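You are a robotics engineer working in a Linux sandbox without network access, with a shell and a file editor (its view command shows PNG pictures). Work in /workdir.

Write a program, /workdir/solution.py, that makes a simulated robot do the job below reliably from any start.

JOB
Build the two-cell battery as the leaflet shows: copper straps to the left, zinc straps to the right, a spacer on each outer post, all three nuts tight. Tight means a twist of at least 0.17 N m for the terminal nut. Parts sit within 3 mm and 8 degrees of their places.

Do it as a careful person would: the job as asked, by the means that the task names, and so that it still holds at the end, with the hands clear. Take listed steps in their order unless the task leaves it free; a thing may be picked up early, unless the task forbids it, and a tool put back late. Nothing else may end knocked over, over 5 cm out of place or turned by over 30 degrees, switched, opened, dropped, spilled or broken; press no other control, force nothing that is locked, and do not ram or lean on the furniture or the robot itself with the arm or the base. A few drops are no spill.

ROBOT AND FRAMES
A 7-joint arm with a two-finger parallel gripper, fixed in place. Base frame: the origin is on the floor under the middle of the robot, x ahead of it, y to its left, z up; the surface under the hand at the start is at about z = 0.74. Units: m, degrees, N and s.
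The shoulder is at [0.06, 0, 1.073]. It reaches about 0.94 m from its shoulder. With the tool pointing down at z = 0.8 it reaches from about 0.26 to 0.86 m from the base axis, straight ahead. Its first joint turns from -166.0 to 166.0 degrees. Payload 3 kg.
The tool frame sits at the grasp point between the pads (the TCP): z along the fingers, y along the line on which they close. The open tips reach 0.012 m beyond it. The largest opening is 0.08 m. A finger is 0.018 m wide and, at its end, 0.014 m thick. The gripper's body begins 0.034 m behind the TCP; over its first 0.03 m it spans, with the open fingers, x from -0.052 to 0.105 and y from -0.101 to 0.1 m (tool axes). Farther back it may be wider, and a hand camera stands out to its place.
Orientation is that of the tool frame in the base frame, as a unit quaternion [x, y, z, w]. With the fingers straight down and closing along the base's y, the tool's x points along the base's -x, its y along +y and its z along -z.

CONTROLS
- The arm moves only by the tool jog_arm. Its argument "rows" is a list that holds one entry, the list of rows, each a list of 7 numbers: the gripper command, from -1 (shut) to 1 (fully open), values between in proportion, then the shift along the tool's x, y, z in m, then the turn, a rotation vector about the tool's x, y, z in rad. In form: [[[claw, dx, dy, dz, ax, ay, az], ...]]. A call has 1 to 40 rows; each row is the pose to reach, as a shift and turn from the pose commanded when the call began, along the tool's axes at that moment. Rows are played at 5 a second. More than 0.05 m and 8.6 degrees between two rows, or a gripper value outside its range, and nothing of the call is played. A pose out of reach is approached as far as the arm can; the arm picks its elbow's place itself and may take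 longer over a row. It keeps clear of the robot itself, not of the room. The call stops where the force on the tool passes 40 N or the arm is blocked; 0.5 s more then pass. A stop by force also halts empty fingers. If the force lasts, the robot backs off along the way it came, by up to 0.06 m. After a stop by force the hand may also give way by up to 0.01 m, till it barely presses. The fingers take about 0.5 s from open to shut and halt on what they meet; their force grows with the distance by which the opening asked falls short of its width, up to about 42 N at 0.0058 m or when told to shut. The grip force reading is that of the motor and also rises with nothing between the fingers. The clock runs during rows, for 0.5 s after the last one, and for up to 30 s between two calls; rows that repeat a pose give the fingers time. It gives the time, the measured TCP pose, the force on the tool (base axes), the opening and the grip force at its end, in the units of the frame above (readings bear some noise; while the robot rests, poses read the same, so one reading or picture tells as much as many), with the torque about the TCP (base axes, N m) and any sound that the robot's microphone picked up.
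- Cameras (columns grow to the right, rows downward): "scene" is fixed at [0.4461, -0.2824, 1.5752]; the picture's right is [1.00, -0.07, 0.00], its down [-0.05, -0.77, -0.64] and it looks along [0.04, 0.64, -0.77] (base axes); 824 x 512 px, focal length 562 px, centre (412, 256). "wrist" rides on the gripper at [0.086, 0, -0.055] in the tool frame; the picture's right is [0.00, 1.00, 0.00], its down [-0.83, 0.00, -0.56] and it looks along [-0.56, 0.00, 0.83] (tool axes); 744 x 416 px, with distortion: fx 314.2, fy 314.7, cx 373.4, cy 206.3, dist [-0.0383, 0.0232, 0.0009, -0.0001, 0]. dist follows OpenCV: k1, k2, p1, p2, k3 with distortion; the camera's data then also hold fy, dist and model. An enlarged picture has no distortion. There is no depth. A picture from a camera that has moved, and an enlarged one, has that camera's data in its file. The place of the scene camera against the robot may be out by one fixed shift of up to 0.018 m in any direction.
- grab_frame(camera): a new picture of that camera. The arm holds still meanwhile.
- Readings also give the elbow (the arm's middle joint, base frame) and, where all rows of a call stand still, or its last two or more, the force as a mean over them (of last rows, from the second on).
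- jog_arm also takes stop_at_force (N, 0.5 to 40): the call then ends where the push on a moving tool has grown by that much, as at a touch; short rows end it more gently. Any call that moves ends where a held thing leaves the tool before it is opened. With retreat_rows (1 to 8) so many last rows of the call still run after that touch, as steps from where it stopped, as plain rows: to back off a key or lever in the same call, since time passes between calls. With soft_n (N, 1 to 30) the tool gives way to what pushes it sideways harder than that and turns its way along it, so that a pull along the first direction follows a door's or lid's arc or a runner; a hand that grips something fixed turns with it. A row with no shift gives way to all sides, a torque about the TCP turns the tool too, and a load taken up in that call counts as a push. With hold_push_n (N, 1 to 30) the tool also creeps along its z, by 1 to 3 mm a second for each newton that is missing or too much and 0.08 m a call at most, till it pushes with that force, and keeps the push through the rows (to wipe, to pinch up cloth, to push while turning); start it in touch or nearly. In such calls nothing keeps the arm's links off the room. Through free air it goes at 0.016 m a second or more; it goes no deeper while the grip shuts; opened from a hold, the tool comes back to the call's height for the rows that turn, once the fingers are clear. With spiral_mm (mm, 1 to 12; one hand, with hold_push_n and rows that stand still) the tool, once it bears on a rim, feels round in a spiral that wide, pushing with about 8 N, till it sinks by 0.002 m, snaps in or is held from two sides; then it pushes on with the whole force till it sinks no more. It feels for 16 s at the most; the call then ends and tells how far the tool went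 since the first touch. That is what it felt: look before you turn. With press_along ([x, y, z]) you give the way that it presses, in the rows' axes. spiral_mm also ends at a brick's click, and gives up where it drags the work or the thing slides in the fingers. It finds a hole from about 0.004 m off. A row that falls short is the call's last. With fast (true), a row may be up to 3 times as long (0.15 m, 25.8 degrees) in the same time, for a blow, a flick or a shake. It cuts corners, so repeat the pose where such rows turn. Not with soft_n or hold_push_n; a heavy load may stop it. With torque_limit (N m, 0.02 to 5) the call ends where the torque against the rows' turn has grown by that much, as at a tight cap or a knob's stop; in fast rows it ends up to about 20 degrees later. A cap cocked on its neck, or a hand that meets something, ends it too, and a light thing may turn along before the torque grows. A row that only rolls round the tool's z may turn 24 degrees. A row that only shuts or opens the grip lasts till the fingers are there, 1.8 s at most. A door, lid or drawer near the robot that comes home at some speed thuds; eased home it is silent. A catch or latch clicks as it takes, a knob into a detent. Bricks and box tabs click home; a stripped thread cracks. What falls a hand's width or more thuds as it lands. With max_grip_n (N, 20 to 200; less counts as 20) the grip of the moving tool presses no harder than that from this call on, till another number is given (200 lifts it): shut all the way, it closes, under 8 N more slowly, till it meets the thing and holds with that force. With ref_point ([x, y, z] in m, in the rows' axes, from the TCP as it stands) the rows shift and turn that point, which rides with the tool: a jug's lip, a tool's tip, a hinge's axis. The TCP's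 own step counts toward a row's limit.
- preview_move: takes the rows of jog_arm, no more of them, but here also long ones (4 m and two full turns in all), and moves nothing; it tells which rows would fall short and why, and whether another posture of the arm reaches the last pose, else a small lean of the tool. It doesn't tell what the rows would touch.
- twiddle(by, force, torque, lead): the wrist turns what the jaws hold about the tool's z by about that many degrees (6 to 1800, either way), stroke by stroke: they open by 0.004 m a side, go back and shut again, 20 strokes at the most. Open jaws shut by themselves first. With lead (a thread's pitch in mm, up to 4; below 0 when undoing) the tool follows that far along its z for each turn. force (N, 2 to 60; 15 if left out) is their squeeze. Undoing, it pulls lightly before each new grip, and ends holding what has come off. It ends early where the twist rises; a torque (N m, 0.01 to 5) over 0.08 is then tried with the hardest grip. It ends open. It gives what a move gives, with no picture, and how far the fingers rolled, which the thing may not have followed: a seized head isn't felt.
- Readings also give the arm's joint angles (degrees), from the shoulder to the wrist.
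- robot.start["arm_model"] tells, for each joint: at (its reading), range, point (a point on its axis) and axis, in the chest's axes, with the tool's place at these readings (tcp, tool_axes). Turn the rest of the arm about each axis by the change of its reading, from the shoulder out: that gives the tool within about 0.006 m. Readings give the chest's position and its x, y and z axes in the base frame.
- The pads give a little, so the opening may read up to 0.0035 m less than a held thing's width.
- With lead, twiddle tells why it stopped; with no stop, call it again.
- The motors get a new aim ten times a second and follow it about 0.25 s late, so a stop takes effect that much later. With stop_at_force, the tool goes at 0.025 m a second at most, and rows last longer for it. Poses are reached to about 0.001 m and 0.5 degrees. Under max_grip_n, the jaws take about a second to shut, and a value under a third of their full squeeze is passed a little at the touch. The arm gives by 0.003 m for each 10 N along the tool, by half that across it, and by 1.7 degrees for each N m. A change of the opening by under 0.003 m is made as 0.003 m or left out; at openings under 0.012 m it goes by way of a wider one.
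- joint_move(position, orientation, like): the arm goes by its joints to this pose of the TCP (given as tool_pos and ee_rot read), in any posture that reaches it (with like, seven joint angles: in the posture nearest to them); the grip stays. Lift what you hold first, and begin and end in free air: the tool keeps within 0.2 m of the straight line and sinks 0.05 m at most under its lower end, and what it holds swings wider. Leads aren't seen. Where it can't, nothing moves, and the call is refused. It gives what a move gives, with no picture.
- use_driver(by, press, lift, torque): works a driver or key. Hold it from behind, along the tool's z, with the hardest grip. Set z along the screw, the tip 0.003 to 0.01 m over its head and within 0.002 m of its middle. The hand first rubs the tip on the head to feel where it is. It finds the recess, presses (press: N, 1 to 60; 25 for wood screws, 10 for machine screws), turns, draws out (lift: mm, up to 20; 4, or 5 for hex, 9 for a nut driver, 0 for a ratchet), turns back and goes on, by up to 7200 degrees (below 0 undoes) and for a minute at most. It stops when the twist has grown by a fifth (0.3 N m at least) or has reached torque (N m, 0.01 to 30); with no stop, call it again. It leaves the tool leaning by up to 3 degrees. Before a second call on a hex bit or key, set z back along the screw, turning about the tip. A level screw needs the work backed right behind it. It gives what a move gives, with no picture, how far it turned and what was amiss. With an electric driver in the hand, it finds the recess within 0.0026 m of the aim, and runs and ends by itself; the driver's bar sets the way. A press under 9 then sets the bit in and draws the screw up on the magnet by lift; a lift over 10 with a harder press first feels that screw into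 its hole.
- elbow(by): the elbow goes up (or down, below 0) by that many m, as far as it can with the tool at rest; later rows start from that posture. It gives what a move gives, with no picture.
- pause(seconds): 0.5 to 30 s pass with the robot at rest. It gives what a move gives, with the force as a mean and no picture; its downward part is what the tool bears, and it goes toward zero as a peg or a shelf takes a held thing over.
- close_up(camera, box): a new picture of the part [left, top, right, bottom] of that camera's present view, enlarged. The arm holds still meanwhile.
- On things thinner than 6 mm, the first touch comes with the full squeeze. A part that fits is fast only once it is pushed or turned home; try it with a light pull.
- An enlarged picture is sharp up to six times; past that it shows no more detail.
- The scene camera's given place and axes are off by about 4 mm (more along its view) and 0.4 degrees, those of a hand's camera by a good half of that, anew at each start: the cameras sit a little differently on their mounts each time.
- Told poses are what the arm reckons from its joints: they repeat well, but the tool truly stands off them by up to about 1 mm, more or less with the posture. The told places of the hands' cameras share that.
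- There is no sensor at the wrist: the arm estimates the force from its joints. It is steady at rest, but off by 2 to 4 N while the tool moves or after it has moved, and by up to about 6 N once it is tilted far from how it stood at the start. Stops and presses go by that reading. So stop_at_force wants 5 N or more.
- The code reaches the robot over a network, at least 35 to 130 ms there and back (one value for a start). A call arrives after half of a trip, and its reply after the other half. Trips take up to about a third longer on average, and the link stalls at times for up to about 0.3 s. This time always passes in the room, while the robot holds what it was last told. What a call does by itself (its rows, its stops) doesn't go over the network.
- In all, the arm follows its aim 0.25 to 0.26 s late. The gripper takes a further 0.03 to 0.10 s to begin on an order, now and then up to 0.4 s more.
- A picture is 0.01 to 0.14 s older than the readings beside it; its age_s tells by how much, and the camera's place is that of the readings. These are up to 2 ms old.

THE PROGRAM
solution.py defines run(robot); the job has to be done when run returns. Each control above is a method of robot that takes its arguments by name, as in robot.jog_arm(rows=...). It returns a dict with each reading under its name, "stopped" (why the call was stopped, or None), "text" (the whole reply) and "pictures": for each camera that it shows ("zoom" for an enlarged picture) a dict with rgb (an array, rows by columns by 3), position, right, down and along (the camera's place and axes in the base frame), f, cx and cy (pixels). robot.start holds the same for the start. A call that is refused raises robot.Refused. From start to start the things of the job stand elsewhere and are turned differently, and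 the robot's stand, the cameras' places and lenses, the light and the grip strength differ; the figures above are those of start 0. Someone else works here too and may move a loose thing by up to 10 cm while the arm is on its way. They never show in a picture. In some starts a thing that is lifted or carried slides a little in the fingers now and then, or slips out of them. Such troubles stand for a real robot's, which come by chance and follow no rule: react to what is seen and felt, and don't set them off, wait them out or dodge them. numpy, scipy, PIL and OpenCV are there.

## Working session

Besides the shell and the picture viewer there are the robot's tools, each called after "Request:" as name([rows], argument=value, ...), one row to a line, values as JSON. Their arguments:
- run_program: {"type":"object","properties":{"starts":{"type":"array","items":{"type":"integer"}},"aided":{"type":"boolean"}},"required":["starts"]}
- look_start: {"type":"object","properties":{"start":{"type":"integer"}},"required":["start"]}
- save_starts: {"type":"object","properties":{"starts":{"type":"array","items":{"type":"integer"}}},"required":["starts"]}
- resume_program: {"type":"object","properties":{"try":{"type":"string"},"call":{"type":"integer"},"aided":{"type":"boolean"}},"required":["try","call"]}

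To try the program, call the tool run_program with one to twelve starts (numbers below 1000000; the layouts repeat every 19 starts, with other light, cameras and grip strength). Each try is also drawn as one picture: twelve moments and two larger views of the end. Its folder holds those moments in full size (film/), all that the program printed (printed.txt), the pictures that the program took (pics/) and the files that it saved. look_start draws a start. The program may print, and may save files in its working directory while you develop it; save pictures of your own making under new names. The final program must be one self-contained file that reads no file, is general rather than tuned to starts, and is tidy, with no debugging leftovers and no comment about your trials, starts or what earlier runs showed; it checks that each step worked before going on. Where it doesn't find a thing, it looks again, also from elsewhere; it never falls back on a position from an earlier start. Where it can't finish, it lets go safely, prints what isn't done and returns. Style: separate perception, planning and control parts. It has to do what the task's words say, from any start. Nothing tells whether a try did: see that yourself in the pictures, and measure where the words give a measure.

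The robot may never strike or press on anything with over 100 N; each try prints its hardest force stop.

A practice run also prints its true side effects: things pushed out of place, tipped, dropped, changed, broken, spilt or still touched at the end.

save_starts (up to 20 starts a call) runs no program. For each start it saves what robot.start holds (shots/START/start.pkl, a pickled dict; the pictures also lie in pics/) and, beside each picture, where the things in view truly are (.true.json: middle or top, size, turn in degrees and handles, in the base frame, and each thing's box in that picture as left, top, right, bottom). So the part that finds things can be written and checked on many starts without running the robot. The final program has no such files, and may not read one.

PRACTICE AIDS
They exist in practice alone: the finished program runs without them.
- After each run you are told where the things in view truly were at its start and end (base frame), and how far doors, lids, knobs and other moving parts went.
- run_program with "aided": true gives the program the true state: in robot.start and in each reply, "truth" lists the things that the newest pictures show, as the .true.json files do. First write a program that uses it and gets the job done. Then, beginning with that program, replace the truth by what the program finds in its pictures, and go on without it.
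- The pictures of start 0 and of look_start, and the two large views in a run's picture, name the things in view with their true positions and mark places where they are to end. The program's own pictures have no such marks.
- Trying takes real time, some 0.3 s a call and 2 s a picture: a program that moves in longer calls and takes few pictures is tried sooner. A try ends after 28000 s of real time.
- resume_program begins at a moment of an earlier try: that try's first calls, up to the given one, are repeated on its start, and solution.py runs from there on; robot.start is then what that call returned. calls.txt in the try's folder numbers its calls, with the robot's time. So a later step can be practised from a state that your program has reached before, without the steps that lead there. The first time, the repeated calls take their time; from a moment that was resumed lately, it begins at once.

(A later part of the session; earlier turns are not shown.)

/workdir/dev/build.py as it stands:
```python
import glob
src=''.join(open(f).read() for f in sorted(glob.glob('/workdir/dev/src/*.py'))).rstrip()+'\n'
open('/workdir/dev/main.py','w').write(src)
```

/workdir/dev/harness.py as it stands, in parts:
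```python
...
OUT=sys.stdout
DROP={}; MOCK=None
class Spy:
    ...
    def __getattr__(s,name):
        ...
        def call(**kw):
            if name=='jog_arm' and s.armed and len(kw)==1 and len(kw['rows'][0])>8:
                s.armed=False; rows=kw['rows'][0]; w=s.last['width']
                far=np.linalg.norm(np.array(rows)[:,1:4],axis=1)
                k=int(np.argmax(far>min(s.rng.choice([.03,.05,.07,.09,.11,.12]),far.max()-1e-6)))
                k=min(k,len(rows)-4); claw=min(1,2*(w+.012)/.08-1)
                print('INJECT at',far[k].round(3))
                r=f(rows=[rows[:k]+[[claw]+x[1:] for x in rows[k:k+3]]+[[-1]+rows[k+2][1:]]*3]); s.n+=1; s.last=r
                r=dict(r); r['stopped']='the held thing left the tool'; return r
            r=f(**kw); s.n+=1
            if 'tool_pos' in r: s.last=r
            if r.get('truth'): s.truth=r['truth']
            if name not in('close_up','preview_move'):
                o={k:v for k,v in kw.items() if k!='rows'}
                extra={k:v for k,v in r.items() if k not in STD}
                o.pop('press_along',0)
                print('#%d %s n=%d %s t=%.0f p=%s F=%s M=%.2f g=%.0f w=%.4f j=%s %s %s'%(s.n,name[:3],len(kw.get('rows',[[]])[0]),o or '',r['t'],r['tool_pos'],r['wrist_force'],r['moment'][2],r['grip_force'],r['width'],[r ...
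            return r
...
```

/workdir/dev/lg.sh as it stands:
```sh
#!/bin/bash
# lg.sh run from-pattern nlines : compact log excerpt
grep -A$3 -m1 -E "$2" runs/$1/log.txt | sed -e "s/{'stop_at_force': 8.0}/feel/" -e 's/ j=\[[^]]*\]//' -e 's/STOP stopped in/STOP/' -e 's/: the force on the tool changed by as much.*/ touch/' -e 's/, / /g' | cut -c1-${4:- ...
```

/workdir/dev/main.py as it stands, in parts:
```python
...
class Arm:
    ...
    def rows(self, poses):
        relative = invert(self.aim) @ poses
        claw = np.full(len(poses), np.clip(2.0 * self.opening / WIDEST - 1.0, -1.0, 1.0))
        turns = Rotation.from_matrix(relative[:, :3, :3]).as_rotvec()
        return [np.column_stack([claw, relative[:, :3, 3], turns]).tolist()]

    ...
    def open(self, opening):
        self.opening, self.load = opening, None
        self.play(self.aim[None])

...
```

View /tmp/m.png

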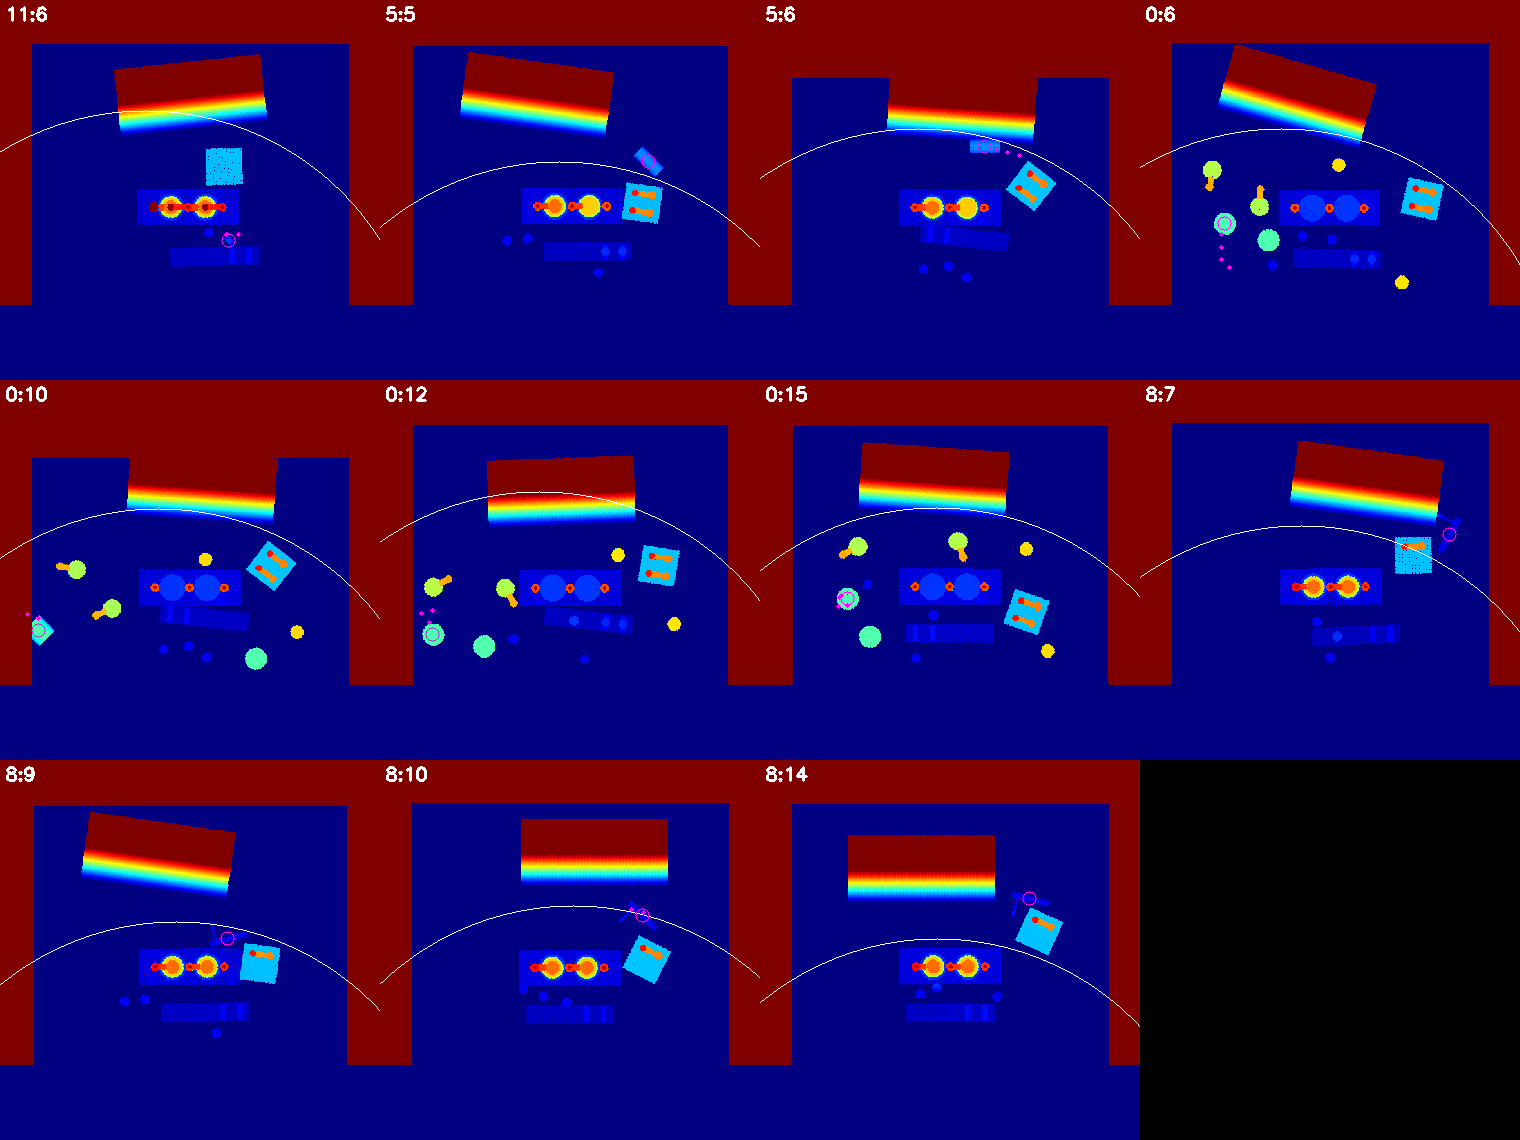

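```bash
cd /workdir/dev; python - <<'E'
p='/workdir/dev/harness.py'; s=open(p).read()
s=s.replace("""                r=f(rows=[rows[:k]+[[claw]+x[1:] for x in rows[k:k+3]]+[[-1]+rows[k+2][1:]]*3]); s.n+=1; s.last=r
""","""                if TILT:
                    from scipy.spatial.transform import Rotation as R
                    x=rows[k]; R0=R.from_rotvec(x[4:])
                    tl=[[x[0]]+x[1:4]+(R0*R.from_rotvec([0,np.radians(a),0])).as_rotvec().tolist() for a in np.arange(1,5)*TILT/4]
                    r=f(rows=[rows[:k+1]+tl+[[claw]+tl[-1][1:]]*4+[[-1]+tl[-1][1:]]*3]); s.n+=1; s.last=r
                else: r=f(rows=[rows[:k]+[[claw]+x[1:] for x in rows[k:k+3]]+[[-1]+rows[k+2][1:]]*3]); s.n+=1; s.last=r
""").replace("DROP={}; MOCK=None","DROP={}; MOCK=None; TILT=0").replace("s.rng.choice([.03,.05,.07,.09,.11,.12])","s.rng.choice([.05,.06,.07,.08] if TILT else [.03,.05,.07,.09,.11,.12])")
open(p,'w').write(s)
E
cat > /workdir/solution.py <<'E'
import sys; sys.path.insert(0,'/workdir/dev')
import harness, main
harness.DROP={'jar':.3,'copper sleeve':.45,'porous pot':.45,'zinc rod':.5,'nut':.5,'spacer':.2}
harness.TILT=30
harness.MOCK=['none']
def run(robot): harness.run(main,robot)
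E
python build.py; python -m pyflakes main.py 2>/dev/null
```

```text
(no output)
```

Request:
run_program(starts=[59,61,63,65,67,68], aided=true)

```text
start 59: the program ran to its end; ended at 560 s after 203 calls; force stops 0; side effects: none; picture: runs/020_start59/film.png
truly, at the start (base frame, m): battery jar middle [0.191, 0.472, 0.769], turned 12.0 degrees; copper sleeve middle [0.402, 0.591, 0.785], turned -10.0 degrees; porous pot middle [0.525, 0.171, 0.781], turned 120.0 degrees; zinc rod middle [0.699, 0.228, 0.797], turned -47.0 degrees; spacer washer middle [0.474, 0.137, 0.758], turned -45.0 degrees; battery jar middle [0.276, 0.223, 0.769], turned -133.0 degrees; copper sleeve middle [0.264, 0.375, 0.785], turned 36.0 degrees; porous pot middle [0.579, 0.078, 0.781], turned -73.0 degrees; zinc rod middle [0.737, 0.264, 0.797], turned -47.0 degrees; spacer washer middle [0.509, 0.101, 0.758], turned -45.0 degrees; terminal nut middle [0.351, 0.327, 0.747], turned -33.0 degrees; terminal nut middle [0.299, 0.287, 0.747], turned -140.0 degrees; terminal nut middle [0.371, 0.135, 0.747], turned -72.0 degrees; parts board middle [0.438, 0.172, 0.748], turned -45.0 degrees; weight tray middle [0.113, 0.707, 0.907], turned -45.0 degrees
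truly, at the end (base frame, m): battery jar middle [0.565, 0.239, 0.781], turned -34.0 degrees; copper sleeve middle [0.552, 0.252, 0.801], turned -45.0 degrees; porous pot middle [0.558, 0.142, 0.764], turned 166.0 degrees; zinc rod middle [0.699, 0.228, 0.797], turned -47.0 degrees; spacer washer middle [0.473, 0.136, 0.758], turned -45.0 degrees; battery jar middle [0.494, 0.31, 0.781], turned -119.0 degrees; copper sleeve middle [0.482, 0.322, 0.801], turned -45.0 degrees; porous pot middle [0.579, 0.078, 0.781], turned -73.0 degrees; zinc rod middle [0.737, 0.264, 0.797], turned -47.0 degrees; spacer washer middle [0.509, 0.101, 0.758], turned -45.0 degrees; terminal nut middle [0.299, 0.287, 0.747], turned -140.0 degrees; terminal nut middle [0.371, 0.135, 0.747], turned -72.0 degrees; parts board middle [0.438, 0.171, 0.748], turned -45.0 degrees; rod block middle [0.717, 0.247, 0.76], turned -47.0 degrees
left copper sleeve: the copper sleeve is not where it should be
right copper sleeve: the part slipped out of the fingers
left porous pot: the part slipped out of the fingers
left porous pot: there is no clear way
left porous pot: there is no clear way
left porous pot: there is no clear way
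left porous pot: there is no clear way
left porous pot: there is no clear way
left porous pot: there is no clear way
left porous pot: there is no clear way
left porous pot: there is no clear way
left porous pot: there is no clear way
left porous pot: there is no clear way
left porous pot: there is no clear way
Stopped: the left porous pot did not work out
Not done: left porous pot, right porous pot, left spacer, right spacer, left zinc rod, right zinc rod, left nut, middle nut, right nut
real 754 cpu 171 s 371 MB sim 560.0

start 61: the program ran to its end; ended at 768 s after 316 calls; force stops 0; side effects: none; picture: runs/020_start61/film.png
truly, at the start (base frame, m): battery jar middle [0.545, 0.6, 0.769], turned -121.0 degrees; copper sleeve middle [0.308, 0.706, 0.785], turned 94.0 degrees; porous pot middle [0.779, 0.419, 0.781], turned -122.0 degrees; zinc rod middle [0.694, 0.298, 0.797], turned -53.0 degrees; spacer washer middle [0.54, 0.29, 0.758], turned -44.0 degrees; battery jar middle [0.26, 0.549, 0.769], turned -156.0 degrees; copper sleeve middle [0.439, 0.688, 0.785], turned 50.0 degrees; porous pot middle [0.578, 0.112, 0.781], turned 173.0 degrees; zinc rod middle [0.736, 0.329, 0.797], turned -53.0 degrees; spacer washer middle [0.575, 0.255, 0.758], turned -44.0 degrees; terminal nut middle [0.36, 0.514, 0.747], turned -112.0 degrees; terminal nut middle [0.407, 0.476, 0.747], turned -3.0 degrees; terminal nut middle [0.482, 0.261, 0.747], turned -69.0 degrees
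truly, at the end (base frame, m): battery jar middle [0.6, 0.415, 0.781], turned -46.0 degrees; copper sleeve middle [0.517, 0.499, 0.801], turned -45.0 degrees; porous pot middle [0.749, 0.393, 0.779], turned -127.0 degrees; zinc rod middle [0.21, 0.569, 0.748], turned 135.0 degrees; spacer washer middle [0.606, 0.174, 0.742], turned -28.0 degrees; battery jar middle [0.529, 0.486, 0.781], turned -168.0 degrees; copper sleeve middle [0.588, 0.429, 0.801], turned -45.0 degrees; porous pot middle [0.529, 0.486, 0.797], turned -113.0 degrees; zinc rod middle [0.293, 0.541, 0.748], turned 135.0 degrees; spacer washer middle [0.396, 0.467, 0.742], turned -12.0 degrees; terminal nut middle [0.663, 0.202, 0.747], turned -130.0 degrees; terminal nut middle [0.327, 0.453, 0.747], turned 57.0 degrees; terminal nut middle [0.691, 0.145, 0.747], turned -68.0 degrees; rod block middle [0.714, 0.314, 0.76], turned -53.0 degrees; parts board middle [0.504, 0.325, 0.748], turned -44.0 degrees
truly, parts that move: lab balance side door slides from 0 (shut) to 108 (open) mm: 0 at the start, 0 to 0 on the way, 0 at the end
right porous pot: the part slipped out of the fingers
Stopped: the right porous pot did not work out
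Not done: right porous pot, left spacer, right spacer, left zinc rod, right zinc rod, left nut, middle nut, right nut
real 1024 cpu 125 s 351 MB sim 768.4

start 63: the program ran to its end; ended at 1005 s after 398 calls; force stops 0; side effects: cell nut on the floor; picture: runs/020_start63/film.png
truly, at the start (base frame, m): battery jar middle [0.198, 0.365, 0.769], turned -110.0 degrees; copper sleeve middle [0.231, 0.586, 0.785], turned 165.0 degrees; porous pot middle [0.66, 0.279, 0.781], turned 150.0 degrees; zinc rod middle [0.7, 0.158, 0.797], turned -55.0 degrees; spacer washer middle [0.496, 0.166, 0.758], turned -52.0 degrees; battery jar middle [0.158, 0.473, 0.769], turned 156.0 degrees; copper sleeve middle [0.356, 0.425, 0.785], turned 75.0 degrees; porous pot middle [0.633, 0.022, 0.781], turned -48.0 degrees; zinc rod middle [0.742, 0.188, 0.797], turned -55.0 degrees; spacer washer middle [0.527, 0.127, 0.758], turned -52.0 degrees; terminal nut middle [0.273, 0.32, 0.747], turned 125.0 degrees; terminal nut middle [0.377, 0.132, 0.747], turned 106.0 degrees; terminal nut middle [0.435, 0.234, 0.755], turned -42.0 degrees; leaflet middle [0.669, 0.526, 0.873], turned -42.0 degrees; parts board middle [0.465, 0.206, 0.748], turned -52.0 degrees
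truly, at the end (base frame, m): battery jar middle [0.529, 0.274, 0.781], turned -125.0 degrees; copper sleeve middle [0.445, 0.358, 0.801], turned -45.0 degrees; porous pot middle [0.529, 0.274, 0.797], turned 0.0 degrees; zinc rod middle [0.548, 0.255, 0.813], turned -45.0 degrees; spacer washer middle [0.565, 0.239, 0.844], turned -37.0 degrees; battery jar middle [0.457, 0.345, 0.781], turned 22.0 degrees; copper sleeve middle [0.517, 0.287, 0.801], turned -44.0 degrees; porous pot middle [0.459, 0.345, 0.797], turned 27.0 degrees; zinc rod middle [0.477, 0.327, 0.813], turned -45.0 degrees; spacer washer middle [0.423, 0.381, 0.848], turned -23.0 degrees; terminal nut middle [0.494, 0.31, 0.863], turned 96.0 degrees; terminal nut middle [0.423, 0.38, 0.863], turned 32.0 degrees; rod block middle [0.72, 0.174, 0.76], turned -54.0 degrees; leaflet middle [0.669, 0.526, 0.873], turned -42.0 degrees; parts board middle [0.466, 0.205, 0.748], turned -52.0 degrees
left copper sleeve: the part slipped out of the fingers
right copper sleeve: the hand met something on its way to the part
right porous pot: the part slipped out of the fingers
right porous pot: the porous pot is not where it should be
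middle nut: the part slipped out of the fingers
right nut: the part slipped out of the fingers
Stopped: there is no nut that the hand can get at
Not done: right nut
real 1280 cpu 189 s 356 MB sim 1005.2

start 65: the program ran to its end; ended at 639 s after 248 calls; force stops 0; side effects: cell pot broken; picture: runs/020_start65/film.png
truly, at the start (base frame, m): battery jar middle [0.519, 0.064, 0.769], turned -161.0 degrees; copper sleeve middle [0.311, 0.467, 0.785], turned -21.0 degrees; porous pot middle [0.619, 0.371, 0.781], turned -59.0 degrees; zinc rod middle [0.714, 0.218, 0.797], turned -82.0 degrees; spacer washer middle [0.529, 0.214, 0.758], turned -51.0 degrees; battery jar middle [0.177, 0.488, 0.769], turned 104.0 degrees; copper sleeve middle [0.324, 0.626, 0.785], turned -57.0 degrees; porous pot middle [0.658, 0.034, 0.781], turned 167.0 degrees; zinc rod middle [0.766, 0.225, 0.797], turned -82.0 degrees; spacer washer middle [0.56, 0.175, 0.758], turned -51.0 degrees; terminal nut middle [0.349, 0.272, 0.747], turned -166.0 degrees; terminal nut middle [0.407, 0.227, 0.747], turned 134.0 degrees; terminal nut middle [0.421, 0.167, 0.747], turned -68.0 degrees; weight tray middle [0.113, 0.778, 0.907], turned -45.0 degrees; parts board middle [0.497, 0.253, 0.748], turned -51.0 degrees
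truly, at the end (base frame, m): battery jar middle [0.565, 0.31, 0.781], turned -115.0 degrees; copper sleeve middle [0.482, 0.393, 0.801], turned -45.0 degrees; porous pot middle [0.494, 0.381, 0.797], turned 31.0 degrees; zinc rod middle [0.714, 0.218, 0.797], turned -82.0 degrees; spacer washer middle [0.528, 0.215, 0.758], turned -51.0 degrees; battery jar middle [0.494, 0.381, 0.781], turned 147.0 degrees; copper sleeve middle [0.552, 0.323, 0.801], turned -45.0 degrees; zinc rod middle [0.766, 0.225, 0.797], turned -82.0 degrees; spacer washer middle [0.56, 0.175, 0.758], turned -48.0 degrees; terminal nut middle [0.349, 0.272, 0.747], turned -166.0 degrees; terminal nut middle [0.407, 0.227, 0.747], turned 134.0 degrees; terminal nut middle [0.421, 0.167, 0.747], turned -68.0 degrees; rod block middle [0.74, 0.223, 0.76], turned -82.0 degrees; leaflet middle [0.756, 0.529, 0.873], turned -49.0 degrees; parts board middle [0.497, 0.254, 0.748], turned -51.0 degrees
right copper sleeve: the part slipped out of the fingers
right copper sleeve: the part slipped out of the fingers
left porous pot: the part slipped out of the fingers
right porous pot: the arm stopped on its way: the pose was not reached
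right porous pot: the arm stopped on its way: the pose was not reached
right porous pot: the arm stopped on its way: the pose was not reached
right porous pot: the arm stopped on its way: the pose was not reached
right porous pot: the part slipped out of the fingers
right porous pot: the part slipped out of the fingers
Stopped: the right porous pot did not work out
Not done: right porous pot, left spacer, right spacer, left zinc rod, right zinc rod, left nut, middle nut, right nut
real 840 cpu 156 s 388 MB sim 639.1

start 67: the program ran to its end; ended at 241 s after 58 calls; force stops 0; side effects: none; picture: runs/020_start67/film.png
truly, at the start (base frame, m): battery jar middle [0.406, 0.521, 0.769], turned 126.0 degrees; copper sleeve middle [0.197, 0.369, 0.785], turned 79.0 degrees; porous pot middle [0.531, 0.405, 0.781], turned 37.0 degrees; zinc rod middle [0.718, 0.153, 0.797], turned -42.0 degrees; spacer washer middle [0.477, 0.199, 0.758], turned -48.0 degrees; battery jar middle [0.115, 0.462, 0.769], turned 111.0 degrees; copper sleeve middle [0.291, 0.598, 0.785], turned 30.0 degrees; porous pot middle [0.456, 0.1, 0.781], turned 112.0 degrees; zinc rod middle [0.753, 0.191, 0.797], turned -42.0 degrees; spacer washer middle [0.51, 0.162, 0.758], turned -48.0 degrees; terminal nut middle [0.37, 0.199, 0.747], turned 124.0 degrees; terminal nut middle [0.379, 0.311, 0.755], turned -179.0 degrees; terminal nut middle [0.294, 0.328, 0.747], turned 163.0 degrees; safety spectacles middle [-0.076, 0.644, 0.924], turned -55.0 degrees
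truly, at the end (base frame, m): battery jar middle [0.457, 0.497, 0.769], turned 123.0 degrees; copper sleeve middle [0.197, 0.369, 0.785], turned 77.0 degrees; porous pot middle [0.531, 0.405, 0.781], turned 37.0 degrees; zinc rod middle [0.718, 0.153, 0.797], turned -42.0 degrees; spacer washer middle [0.477, 0.199, 0.758], turned -48.0 degrees; battery jar middle [0.132, 0.449, 0.769], turned 132.0 degrees; copper sleeve middle [0.291, 0.598, 0.785], turned 30.0 degrees; porous pot middle [0.456, 0.1, 0.781], turned 112.0 degrees; zinc rod middle [0.753, 0.191, 0.797], turned -42.0 degrees; spacer washer middle [0.51, 0.162, 0.758], turned -48.0 degrees; terminal nut middle [0.37, 0.199, 0.747], turned 124.0 degrees; terminal nut middle [0.379, 0.311, 0.755], turned -179.0 degrees; terminal nut middle [0.294, 0.328, 0.747], turned 163.0 degrees; safety spectacles middle [-0.076, 0.644, 0.924], turned -55.0 degrees; 20 g calibration weight middle [0.092, 0.728, 0.916], turned -45.0 degrees; 50 g calibration weight middle [0.069, 0.751, 0.92], turned -45.0 degrees
truly, parts that move: dishes drawer slides from 0 (shut) to 380 (open) mm: 0 at the start, 0 to 0 on the way, 0 at the end
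left jar: the jar is not where it should be
left jar: the part slipped out of the fingers
left jar: there is no clear way
left jar: there is no clear way
left jar: there is no clear way
left jar: there is no clear way
left jar: there is no clear way
left jar: there is no clear way
left jar: there is no clear way
left jar: there is no clear way
left jar: there is no clear way
left jar: there is no clear way
Stopped: the left jar did not work out
Not done: left jar, right jar, left copper sleeve, right copper sleeve, left porous pot, right porous pot, left spacer, right spacer, left zinc rod, right zinc rod, left nut, middle nut, right nut
real 403 cpu 144 s 970 MB sim 241.3

start 68: the program ran to its end; ended at 1039 s after 446 calls; force stops 0; side effects: none; picture: runs/020_start68/film.png
truly, at the start (base frame, m): battery jar middle [0.131, 0.623, 0.769], turned -26.0 degrees; copper sleeve middle [0.332, 0.618, 0.785], turned -62.0 degrees; porous pot middle [0.513, 0.324, 0.781], turned 121.0 degrees; zinc rod middle [0.702, 0.361, 0.797], turned -14.0 degrees; spacer washer middle [0.441, 0.292, 0.758], turned -42.0 degrees; battery jar middle [0.288, 0.475, 0.769], turned -84.0 degrees; copper sleeve middle [0.488, 0.544, 0.785], turned 66.0 degrees; porous pot middle [0.593, 0.239, 0.781], turned 34.0 degrees; zinc rod middle [0.715, 0.412, 0.797], turned -14.0 degrees; spacer washer middle [0.478, 0.259, 0.758], turned -42.0 degrees; terminal nut middle [0.193, 0.505, 0.747], turned 55.0 degrees; terminal nut middle [0.333, 0.297, 0.747], turned 83.0 degrees; terminal nut middle [0.467, 0.356, 0.747], turned -151.0 degrees
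truly, at the end (base frame, m): battery jar middle [0.529, 0.416, 0.781], turned -55.0 degrees; copper sleeve middle [0.446, 0.499, 0.801], turned -45.0 degrees; porous pot middle [0.529, 0.416, 0.797], turned 119.0 degrees; zinc rod middle [0.547, 0.398, 0.813], turned -45.0 degrees; spacer washer middle [0.423, 0.522, 0.848], turned -31.0 degrees; battery jar middle [0.458, 0.486, 0.781], turned -19.0 degrees; copper sleeve middle [0.517, 0.428, 0.801], turned -45.0 degrees; porous pot middle [0.458, 0.486, 0.797], turned 94.0 degrees; zinc rod middle [0.477, 0.468, 0.813], turned -45.0 degrees; spacer washer middle [0.564, 0.381, 0.844], turned -42.0 degrees; terminal nut middle [0.564, 0.381, 0.863], turned -163.0 degrees; terminal nut middle [0.423, 0.522, 0.863], turned 97.0 degrees; terminal nut middle [0.493, 0.451, 0.863], turned -70.0 degrees; parts board middle [0.404, 0.325, 0.748], turned -42.0 degrees; rod block middle [0.708, 0.387, 0.76], turned -14.0 degrees; leaflet middle [0.74, 0.644, 0.873], turned -49.0 degrees
left jar: the part slipped out of the fingers
right porous pot: the part slipped out of the fingers
left nut: the part slipped out of the fingers
right nut: the nut is not where it should be
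right nut: the part slipped out of the fingers
right nut: the part slipped out of the fingers
The battery is built and its three nuts are tight.
real 1344 cpu 156 s 433 MB sim 1039.3
```

```bash
cd /workdir; grep -nE "^(==|!!|INJECT)" runs/020_start59/log.txt | cut -c1-170 | head -22; dev/lg.sh 020_start59 "left porous pot: the part slipped" 22 230
```

```text
30:== left jar direct cost 1.8 depth 0.0180 off 0.0000 tilt 0/0 roll 44/69 r 0.31 at [0.276 0.225 0.741]  [real 161 cpu 51 s 370 MB]
53:== right jar direct cost 2.1 depth 0.0180 off 0.0030 tilt 0/0 roll 76/80 r 0.49 at [0.192 0.473 0.741]  [real 220 cpu 52 s 370 MB]
75:== left copper sleeve direct cost 1.4 depth 0.0130 off 0.0000 tilt 0/0 roll -10/-66 r 0.44 at [0.278 0.386 0.74 ]  [real 269 cpu 55 s 370 MB]
79:!! left copper sleeve: the copper sleeve is not where it should be
99:== left copper sleeve direct cost 1.4 depth 0.0130 off 0.0000 tilt 0/0 roll -15/-81 r 0.47 at [0.333 0.381 0.741]  [real 292 cpu 62 s 370 MB]
123:== right copper sleeve direct cost 1.4 depth 0.0130 off 0.0000 tilt 0/0 roll -52/-56 r 0.69 at [0.419 0.59  0.741]  [real 338 cpu 65 s 370 MB]
130:INJECT at 0.052
131:!! right copper sleeve: the part slipped out of the fingers
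150:== right copper sleeve STAGE copper sleeve 89>0 cost 15.9 depth 0.0335 off 0.0076 tilt 40/52 roll -44/-26 r 0.60 at [0.349 0.571 0.765]  [real 373 cpu 71 s 370 MB]
170:== right copper sleeve direct cost 1.4 depth 0.0130 off 0.0000 tilt 0/0 roll -68/-56 r 0.46 at [0.235 0.422 0.74 ]  [real 413 cpu 73 s 370 MB]
196:== left porous pot direct cost 2.2 depth 0.0080 off 0.0000 tilt 0/0 roll 40/99 r 0.50 at [0.526 0.171 0.74 ]  [real 465 cpu 82 s 370 MB]
204:INJECT at 0.052
205:!! left porous pot: the part slipped out of the fingers
223:== left porous pot STAGE porous pot 101>0 cost 15.8 depth 0.0155 off 0.0046 tilt 49/52 roll 198/38 r 0.48 at [0.592 0.165 0.775]  [real 506 cpu 92 s 370 MB]
224:!! left porous pot: there is no clear way
242:== left porous pot STAGE porous pot 101>0 cost 15.9 depth 0.0155 off 0.0046 tilt 49/52 roll 198/38 r 0.48 at [0.591 0.165 0.775]  [real 531 cpu 100 s 370 MB]
243:!! left porous pot: there is no clear way
261:== left porous pot STAGE porous pot 101>0 cost 15.8 depth 0.0155 off 0.0046 tilt 49/52 roll 198/38 r 0.48 at [0.591 0.165 0.775]  [real 553 cpu 107 s 370 MB]
262:!! left porous pot: there is no clear way
280:== left porous pot STAGE porous pot 101>0 cost 15.8 depth 0.0155 off 0.0046 tilt 49/52 roll 198/38 r 0.48 at [0.591 0.164 0.775]  [real 579 cpu 115 s 370 MB]
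281:!! left porous pot: there is no clear way
299:== left porous pot STAGE porous pot 103>0 cost 16.8 depth 0.0235 off 0.0046 tilt 51/52 roll 198/98 r 0.49 at [0.591 0.164 0.776]  [real 603 cpu 123 s 370 MB]
!! left porous pot: the part slipped out of the fingers
#130 jog n=1  t=335 p=[0.524 0.1709 0.8794] F=[0.7 -0.3 2.6] M=0.11 g=0 w=0.0099  
#131 jog n=10 feel t=337 p=[0.5316 0.1836 0.9046] F=[2.0 -0.7 2.1] M=-0.03 g=0 w=0.0099  
#132 jog n=14  t=341 p=[0.5104 0.173 0.9793] F=[1.3 1.2 1.1] M=0.17 g=0 w=0.0802  
#133 look v034 f=311
#134 jog n=16  t=345 p=[0.5214 0.1562 0.9791] F=[1.1 -0.6 0.5] M=0.05 g=0 w=0.0802  
#135 look v035 f=311
  locate rod block q0.83 s1.25 moved [0.3 0.1 0.4] rot [-0.1  0.1  0.2] lean 0.1 TRUTH d=[0.6 0.3 0.8] tilt 0
  locate parts board q0.75 s1.75 moved [-0.4 -0.1 -0.4] rot [ 0.  -0.1 -0.5] lean 0.1 TRUTH d=[-0.4 1.2 0.1] tilt 0
  locate porous pot q0.86 s2.00 moved [0.3 0.1 0.6] rot [ 0. -0. -0.] lean 0.2 TRUTH d=[-0.8 0.6 1.5] tilt 0
  locate zinc rod q0.70 s0.95 moved [-0.4 -0.5 0.1] rot [-0.   0.2  1.2] lean 0.0 TRUTH d=[0.3 0.5 0.9] tilt 0 dyaw 1.8
  locate zinc rod q0.67 s0.27 moved [0.1 -0.0 -0.0] rot [-0.   0.1  1.3] lean 0.0 TRUTH d=[0.6 0.7 0.7] tilt 0 dyaw 2.0
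  locate nut q0.75 s1.71 moved [0.3 0.7 1.2] rot [-0. -0.  0.] lean 0.0 TRUTH d=[0.3 1.3 1.1] tilt 0
  locate nut q0.00 s0.00 moved [0.0 0.0 0.0] rot [-0. -0. -0.] lean 0.0 TRUTH d=[-0.6 0.9 1.2] tilt 0
  locate nut q0.82 s0.87 moved [1.2 0.5 -0.6] rot [ 0. -0. -0.] lean 0.0 TRUTH d=[0.2 1.4 1.1] tilt 0
  locate spacer q0.87 s2.00 moved [-0.1 -0.4 1.1] rot [0. 0. 0.] lean 0.0 TRUTH d=[0.4 0.8 2.4] tilt 0
  locate spacer q0.86 s1.98 moved [-0.5 -0.3 1.2] rot [0. 0. 0.] lean 0.0 TRUTH d=[-0.3 0.6 2.5] tilt 0
  search porous pot anyhow q0.94 s1.7 [0.592 0.165 0.775] l101 TRUTH d=[0.0 0.8 2.7] tilt 78 | q0.94 s1.7 [0.525 0.121 0.758] l78 TRUTH d=[0.2 0.9 2.8] tilt 78 | q0.84 s1.5 [0.578 0.079 0.741] l0 TRUTH d=[-0.7 0.6 1.2] tilt 0 | q0
== left porous pot STAGE porous pot 101>0 cost 15.8 depth 0.0155 off 0.0046 tilt 49/52 roll 198/38 r 0.48 at [0.592 0.165 0.775]  [real 506 cpu 92 s 370 MB]
!! left porous pot: there is no clear way
#136 jog n=1  t=356 p=[0.5217 0.1563 0.9794] F=[2.2 1.0 1.6] M=0.09 g=0 w=0.0802  
#137 jog n=10 feel t=358 p=[0.5229 0.1662 1.0082] F=[1.4 -0.6 1.3] M=-0.01 g=0 w=0.0802  
#138 jog n=17  t=362 p=[0.5078 0.1588 0.9795] F=[1.9 2.1 1.2] M=-0.05 g=0 w=0.0802  
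```

```bash
cd /workdir; grep -nE "^(==|!!|INJECT)" runs/020_start61/log.txt | cut -c1-170 | tail -16; echo;  grep -nE "^(==|!!|INJECT)" runs/020_start67/log.txt | cut -c1-170 | head -8; echo; grep -nE "^(==|!!|INJECT)" runs/020_start65/log.txt | cut -c1-170 | tail -26
```

```text
151:== right porous pot direct cost 4.2 depth 0.0066 off 0.0003 tilt 10/10 roll -0/97 r 0.83 at [0.779 0.417 0.741]  [real 418 cpu 63 s 350 MB]
159:INJECT at 0.087
160:!! right porous pot: the part slipped out of the fingers
203:== right porous pot STAGE zinc rod 0>90 cost 29.2 depth 0.0152 off 0.0099 tilt 45/45 roll 10/-27 r 0.69 at [0.679 0.317 0.745]  [real 490 cpu 83 s 351 MB]
224:== right porous pot STAGE zinc rod 0>0 cost 6.2 depth 0.0180 off 0.0000 tilt 0/0 roll 99/39 r 0.75 at [0.721 0.349 0.744]  [real 538 cpu 86 s 351 MB]
244:== right porous pot STAGE nut 0>0 cost 6.2 depth 0.0105 off 0.0000 tilt 0/0 roll 28/49 r 0.50 at [0.482 0.26  0.739]  [real 583 cpu 90 s 351 MB]
266:== right porous pot STAGE nut 0>0 cost 6.2 depth 0.0105 off 0.0000 tilt 0/0 roll 60/43 r 0.59 at [0.36  0.514 0.74 ]  [real 624 cpu 93 s 351 MB]
286:== right porous pot STAGE nut 0>0 cost 6.2 depth 0.0105 off 0.0000 tilt 0/0 roll -9/46 r 0.59 at [0.407 0.475 0.74 ]  [real 667 cpu 96 s 351 MB]
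309:== right porous pot STAGE spacer 0>0 cost 9.0 depth 0.0035 off 0.0000 tilt 0/0 roll 14/43 r 0.56 at [0.54  0.289 0.756]  [real 714 cpu 103 s 351 MB]
329:== right porous pot STAGE spacer 0>0 cost 8.6 depth 0.0035 off 0.0000 tilt 0/0 roll 19/6 r 0.57 at [0.575 0.254 0.756]  [real 758 cpu 110 s 351 MB]
349:== right porous pot STAGE zinc rod 90>90 cost 21.3 depth 0.0160 off 0.0080 tilt 0/1 roll -26/150 r 0.62 at [0.192 0.513 0.747]  [real 802 cpu 114 s 351 MB]
371:== right porous pot STAGE zinc rod 0>90 cost 31.1 depth 0.0152 off 0.0099 tilt 45/45 roll -52/158 r 0.69 at [0.679 0.317 0.745]  [real 860 cpu 118 s 351 MB]
394:== right porous pot STAGE nut 0>0 cost 6.2 depth 0.0105 off 0.0000 tilt 0/0 roll 49/47 r 0.61 at [0.663 0.116 0.74 ]  [real 922 cpu 122 s 351 MB]
418:== right porous pot STAGE nut 0>0 cost 6.2 depth 0.0105 off 0.0000 tilt 0/0 roll -2/42 r 0.66 at [0.368 0.579 0.74 ]  [real 974 cpu 124 s 351 MB]
439:!! Stopped: the right porous pot did not work out
443:!! Not done: right porous pot, left spacer, right spacer, left zinc rod, right zinc rod, left nut, middle nut, right nut

30:== left jar direct cost 2.1 depth 0.0180 off 0.0030 tilt 0/0 roll 48/64 r 0.63 at [0.406 0.521 0.74 ]  [real 164 cpu 46 s 355 MB]
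34:!! left jar: the jar is not where it should be
56:== left jar direct cost 2.1 depth 0.0180 off 0.0030 tilt 0/0 roll 52/64 r 0.47 at [0.116 0.462 0.741]  [real 229 cpu 76 s 970 MB]
63:INJECT at 0.078
64:!! left jar: the part slipped out of the fingers
67:== left jar direct cost 2.1 depth 0.0180 off 0.0030 tilt 0/0 roll 53/64 r 0.64 at [0.457 0.497 0.74 ]  [real 269 cpu 83 s 970 MB]
68:!! left jar: there is no clear way
71:== left jar direct cost 2.1 depth 0.0180 off 0.0030 tilt 0/0 roll 53/64 r 0.64 at [0.457 0.497 0.74 ]  [real 284 cpu 90 s 970 MB]

156:== right copper sleeve direct cost 1.5 depth 0.0130 off 0.0000 tilt 0/0 roll -81/-46 r 0.61 at [0.415 0.493 0.74 ]  [real 388 cpu 78 s 388 MB]
183:== left porous pot direct cost 1.7 depth 0.0105 off 0.0000 tilt 0/0 roll 42/94 r 0.60 at [0.658 0.034 0.74 ]  [real 440 cpu 86 s 388 MB]
191:INJECT at 0.07
192:!! left porous pot: the part slipped out of the fingers
210:== left porous pot direct cost 1.7 depth 0.0105 off 0.0000 tilt 0/0 roll 11/94 r 0.67 at [0.619 0.37  0.74 ]  [real 478 cpu 94 s 388 MB]
232:== right porous pot STAGE porous pot 89>0 cost 14.4 depth 0.0335 off 0.0076 tilt 39/52 roll 43/45 r 0.64 at [0.651 0.024 0.757]  [real 523 cpu 97 s 388 MB]
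234:!! right porous pot: the arm stopped on its way: the pose was not reached
251:== right porous pot STAGE porous pot 90>0 cost 15.0 depth 0.0335 off 0.0076 tilt 40/52 roll 43/45 r 0.64 at [0.651 0.024 0.758]  [real 540 cpu 100 s 388 MB]
253:!! right porous pot: the arm stopped on its way: the pose was not reached
270:== right porous pot STAGE porous pot 90>0 cost 14.7 depth 0.0335 off 0.0076 tilt 40/52 roll 43/45 r 0.64 at [0.651 0.024 0.758]  [real 557 cpu 103 s 388 MB]
272:!! right porous pot: the arm stopped on its way: the pose was not reached
289:== right porous pot STAGE porous pot 90>0 cost 15.0 depth 0.0335 off 0.0076 tilt 40/52 roll 43/45 r 0.64 at [0.651 0.024 0.758]  [real 577 cpu 107 s 388 MB]
291:!! right porous pot: the arm stopped on its way: the pose was not reached
308:== right porous pot STAGE porous pot 90>12 cost 15.3 depth 0.0455 off 0.0046 tilt 38/40 roll 38/44 r 0.63 at [0.651 0.024 0.758]  [real 595 cpu 111 s 388 MB]
316:INJECT at 0.052
317:!! right porous pot: the part slipped out of the fingers
334:== right porous pot STAGE porous pot 90>12 cost 15.5 depth 0.0162 off 0.0047 tilt 30/48 roll 43/44 r 0.57 at [0.691 0.062 0.759]  [real 625 cpu 115 s 388 MB]
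339:== right porous pot STAGE porous pot 90>0 cost 12.5 depth 0.0332 off 0.0044 tilt 45/45 roll 40/44 r 0.62 at [0.632 0.006 0.757]  [real 633 cpu 116 s 388 MB]
344:== right porous pot STAGE porous pot 91>12 cost 15.9 depth 0.0162 off 0.0047 tilt 31/48 roll 43/44 r 0.57 at [0.691 0.062 0.758]  [real 640 cpu 118 s 388 MB]
349:== right porous pot STAGE porous pot 90>0 cost 12.5 depth 0.0332 off 0.0044 tilt 45/45 roll 40/44 r 0.62 at [0.632 0.005 0.757]  [real 649 cpu 120 s 388 MB]
354:== right porous pot STAGE porous pot 91>12 cost 15.9 depth 0.0162 off 0.0047 tilt 31/48 roll 43/44 r 0.58 at [0.691 0.062 0.758]  [real 656 cpu 122 s 388 MB]
359:== right porous pot STAGE porous pot 90>0 cost 12.5 depth 0.0332 off 0.0044 tilt 45/45 roll 40/44 r 0.62 at [0.632 0.005 0.757]  [real 664 cpu 123 s 388 MB]
386:== right porous pot direct cost 1.7 depth 0.0105 off 0.0000 tilt 0/0 roll 44/104 r 0.57 at [0.635 0.008 0.741]  [real 728 cpu 136 s 388 MB]
395:!! right porous pot: the part slipped out of the fingers
456:!! Stopped: the right porous pot did not work out
459:!! Not done: right porous pot, left spacer, right spacer, left zinc rod, right zinc rod, left nut, middle nut, right nut
```

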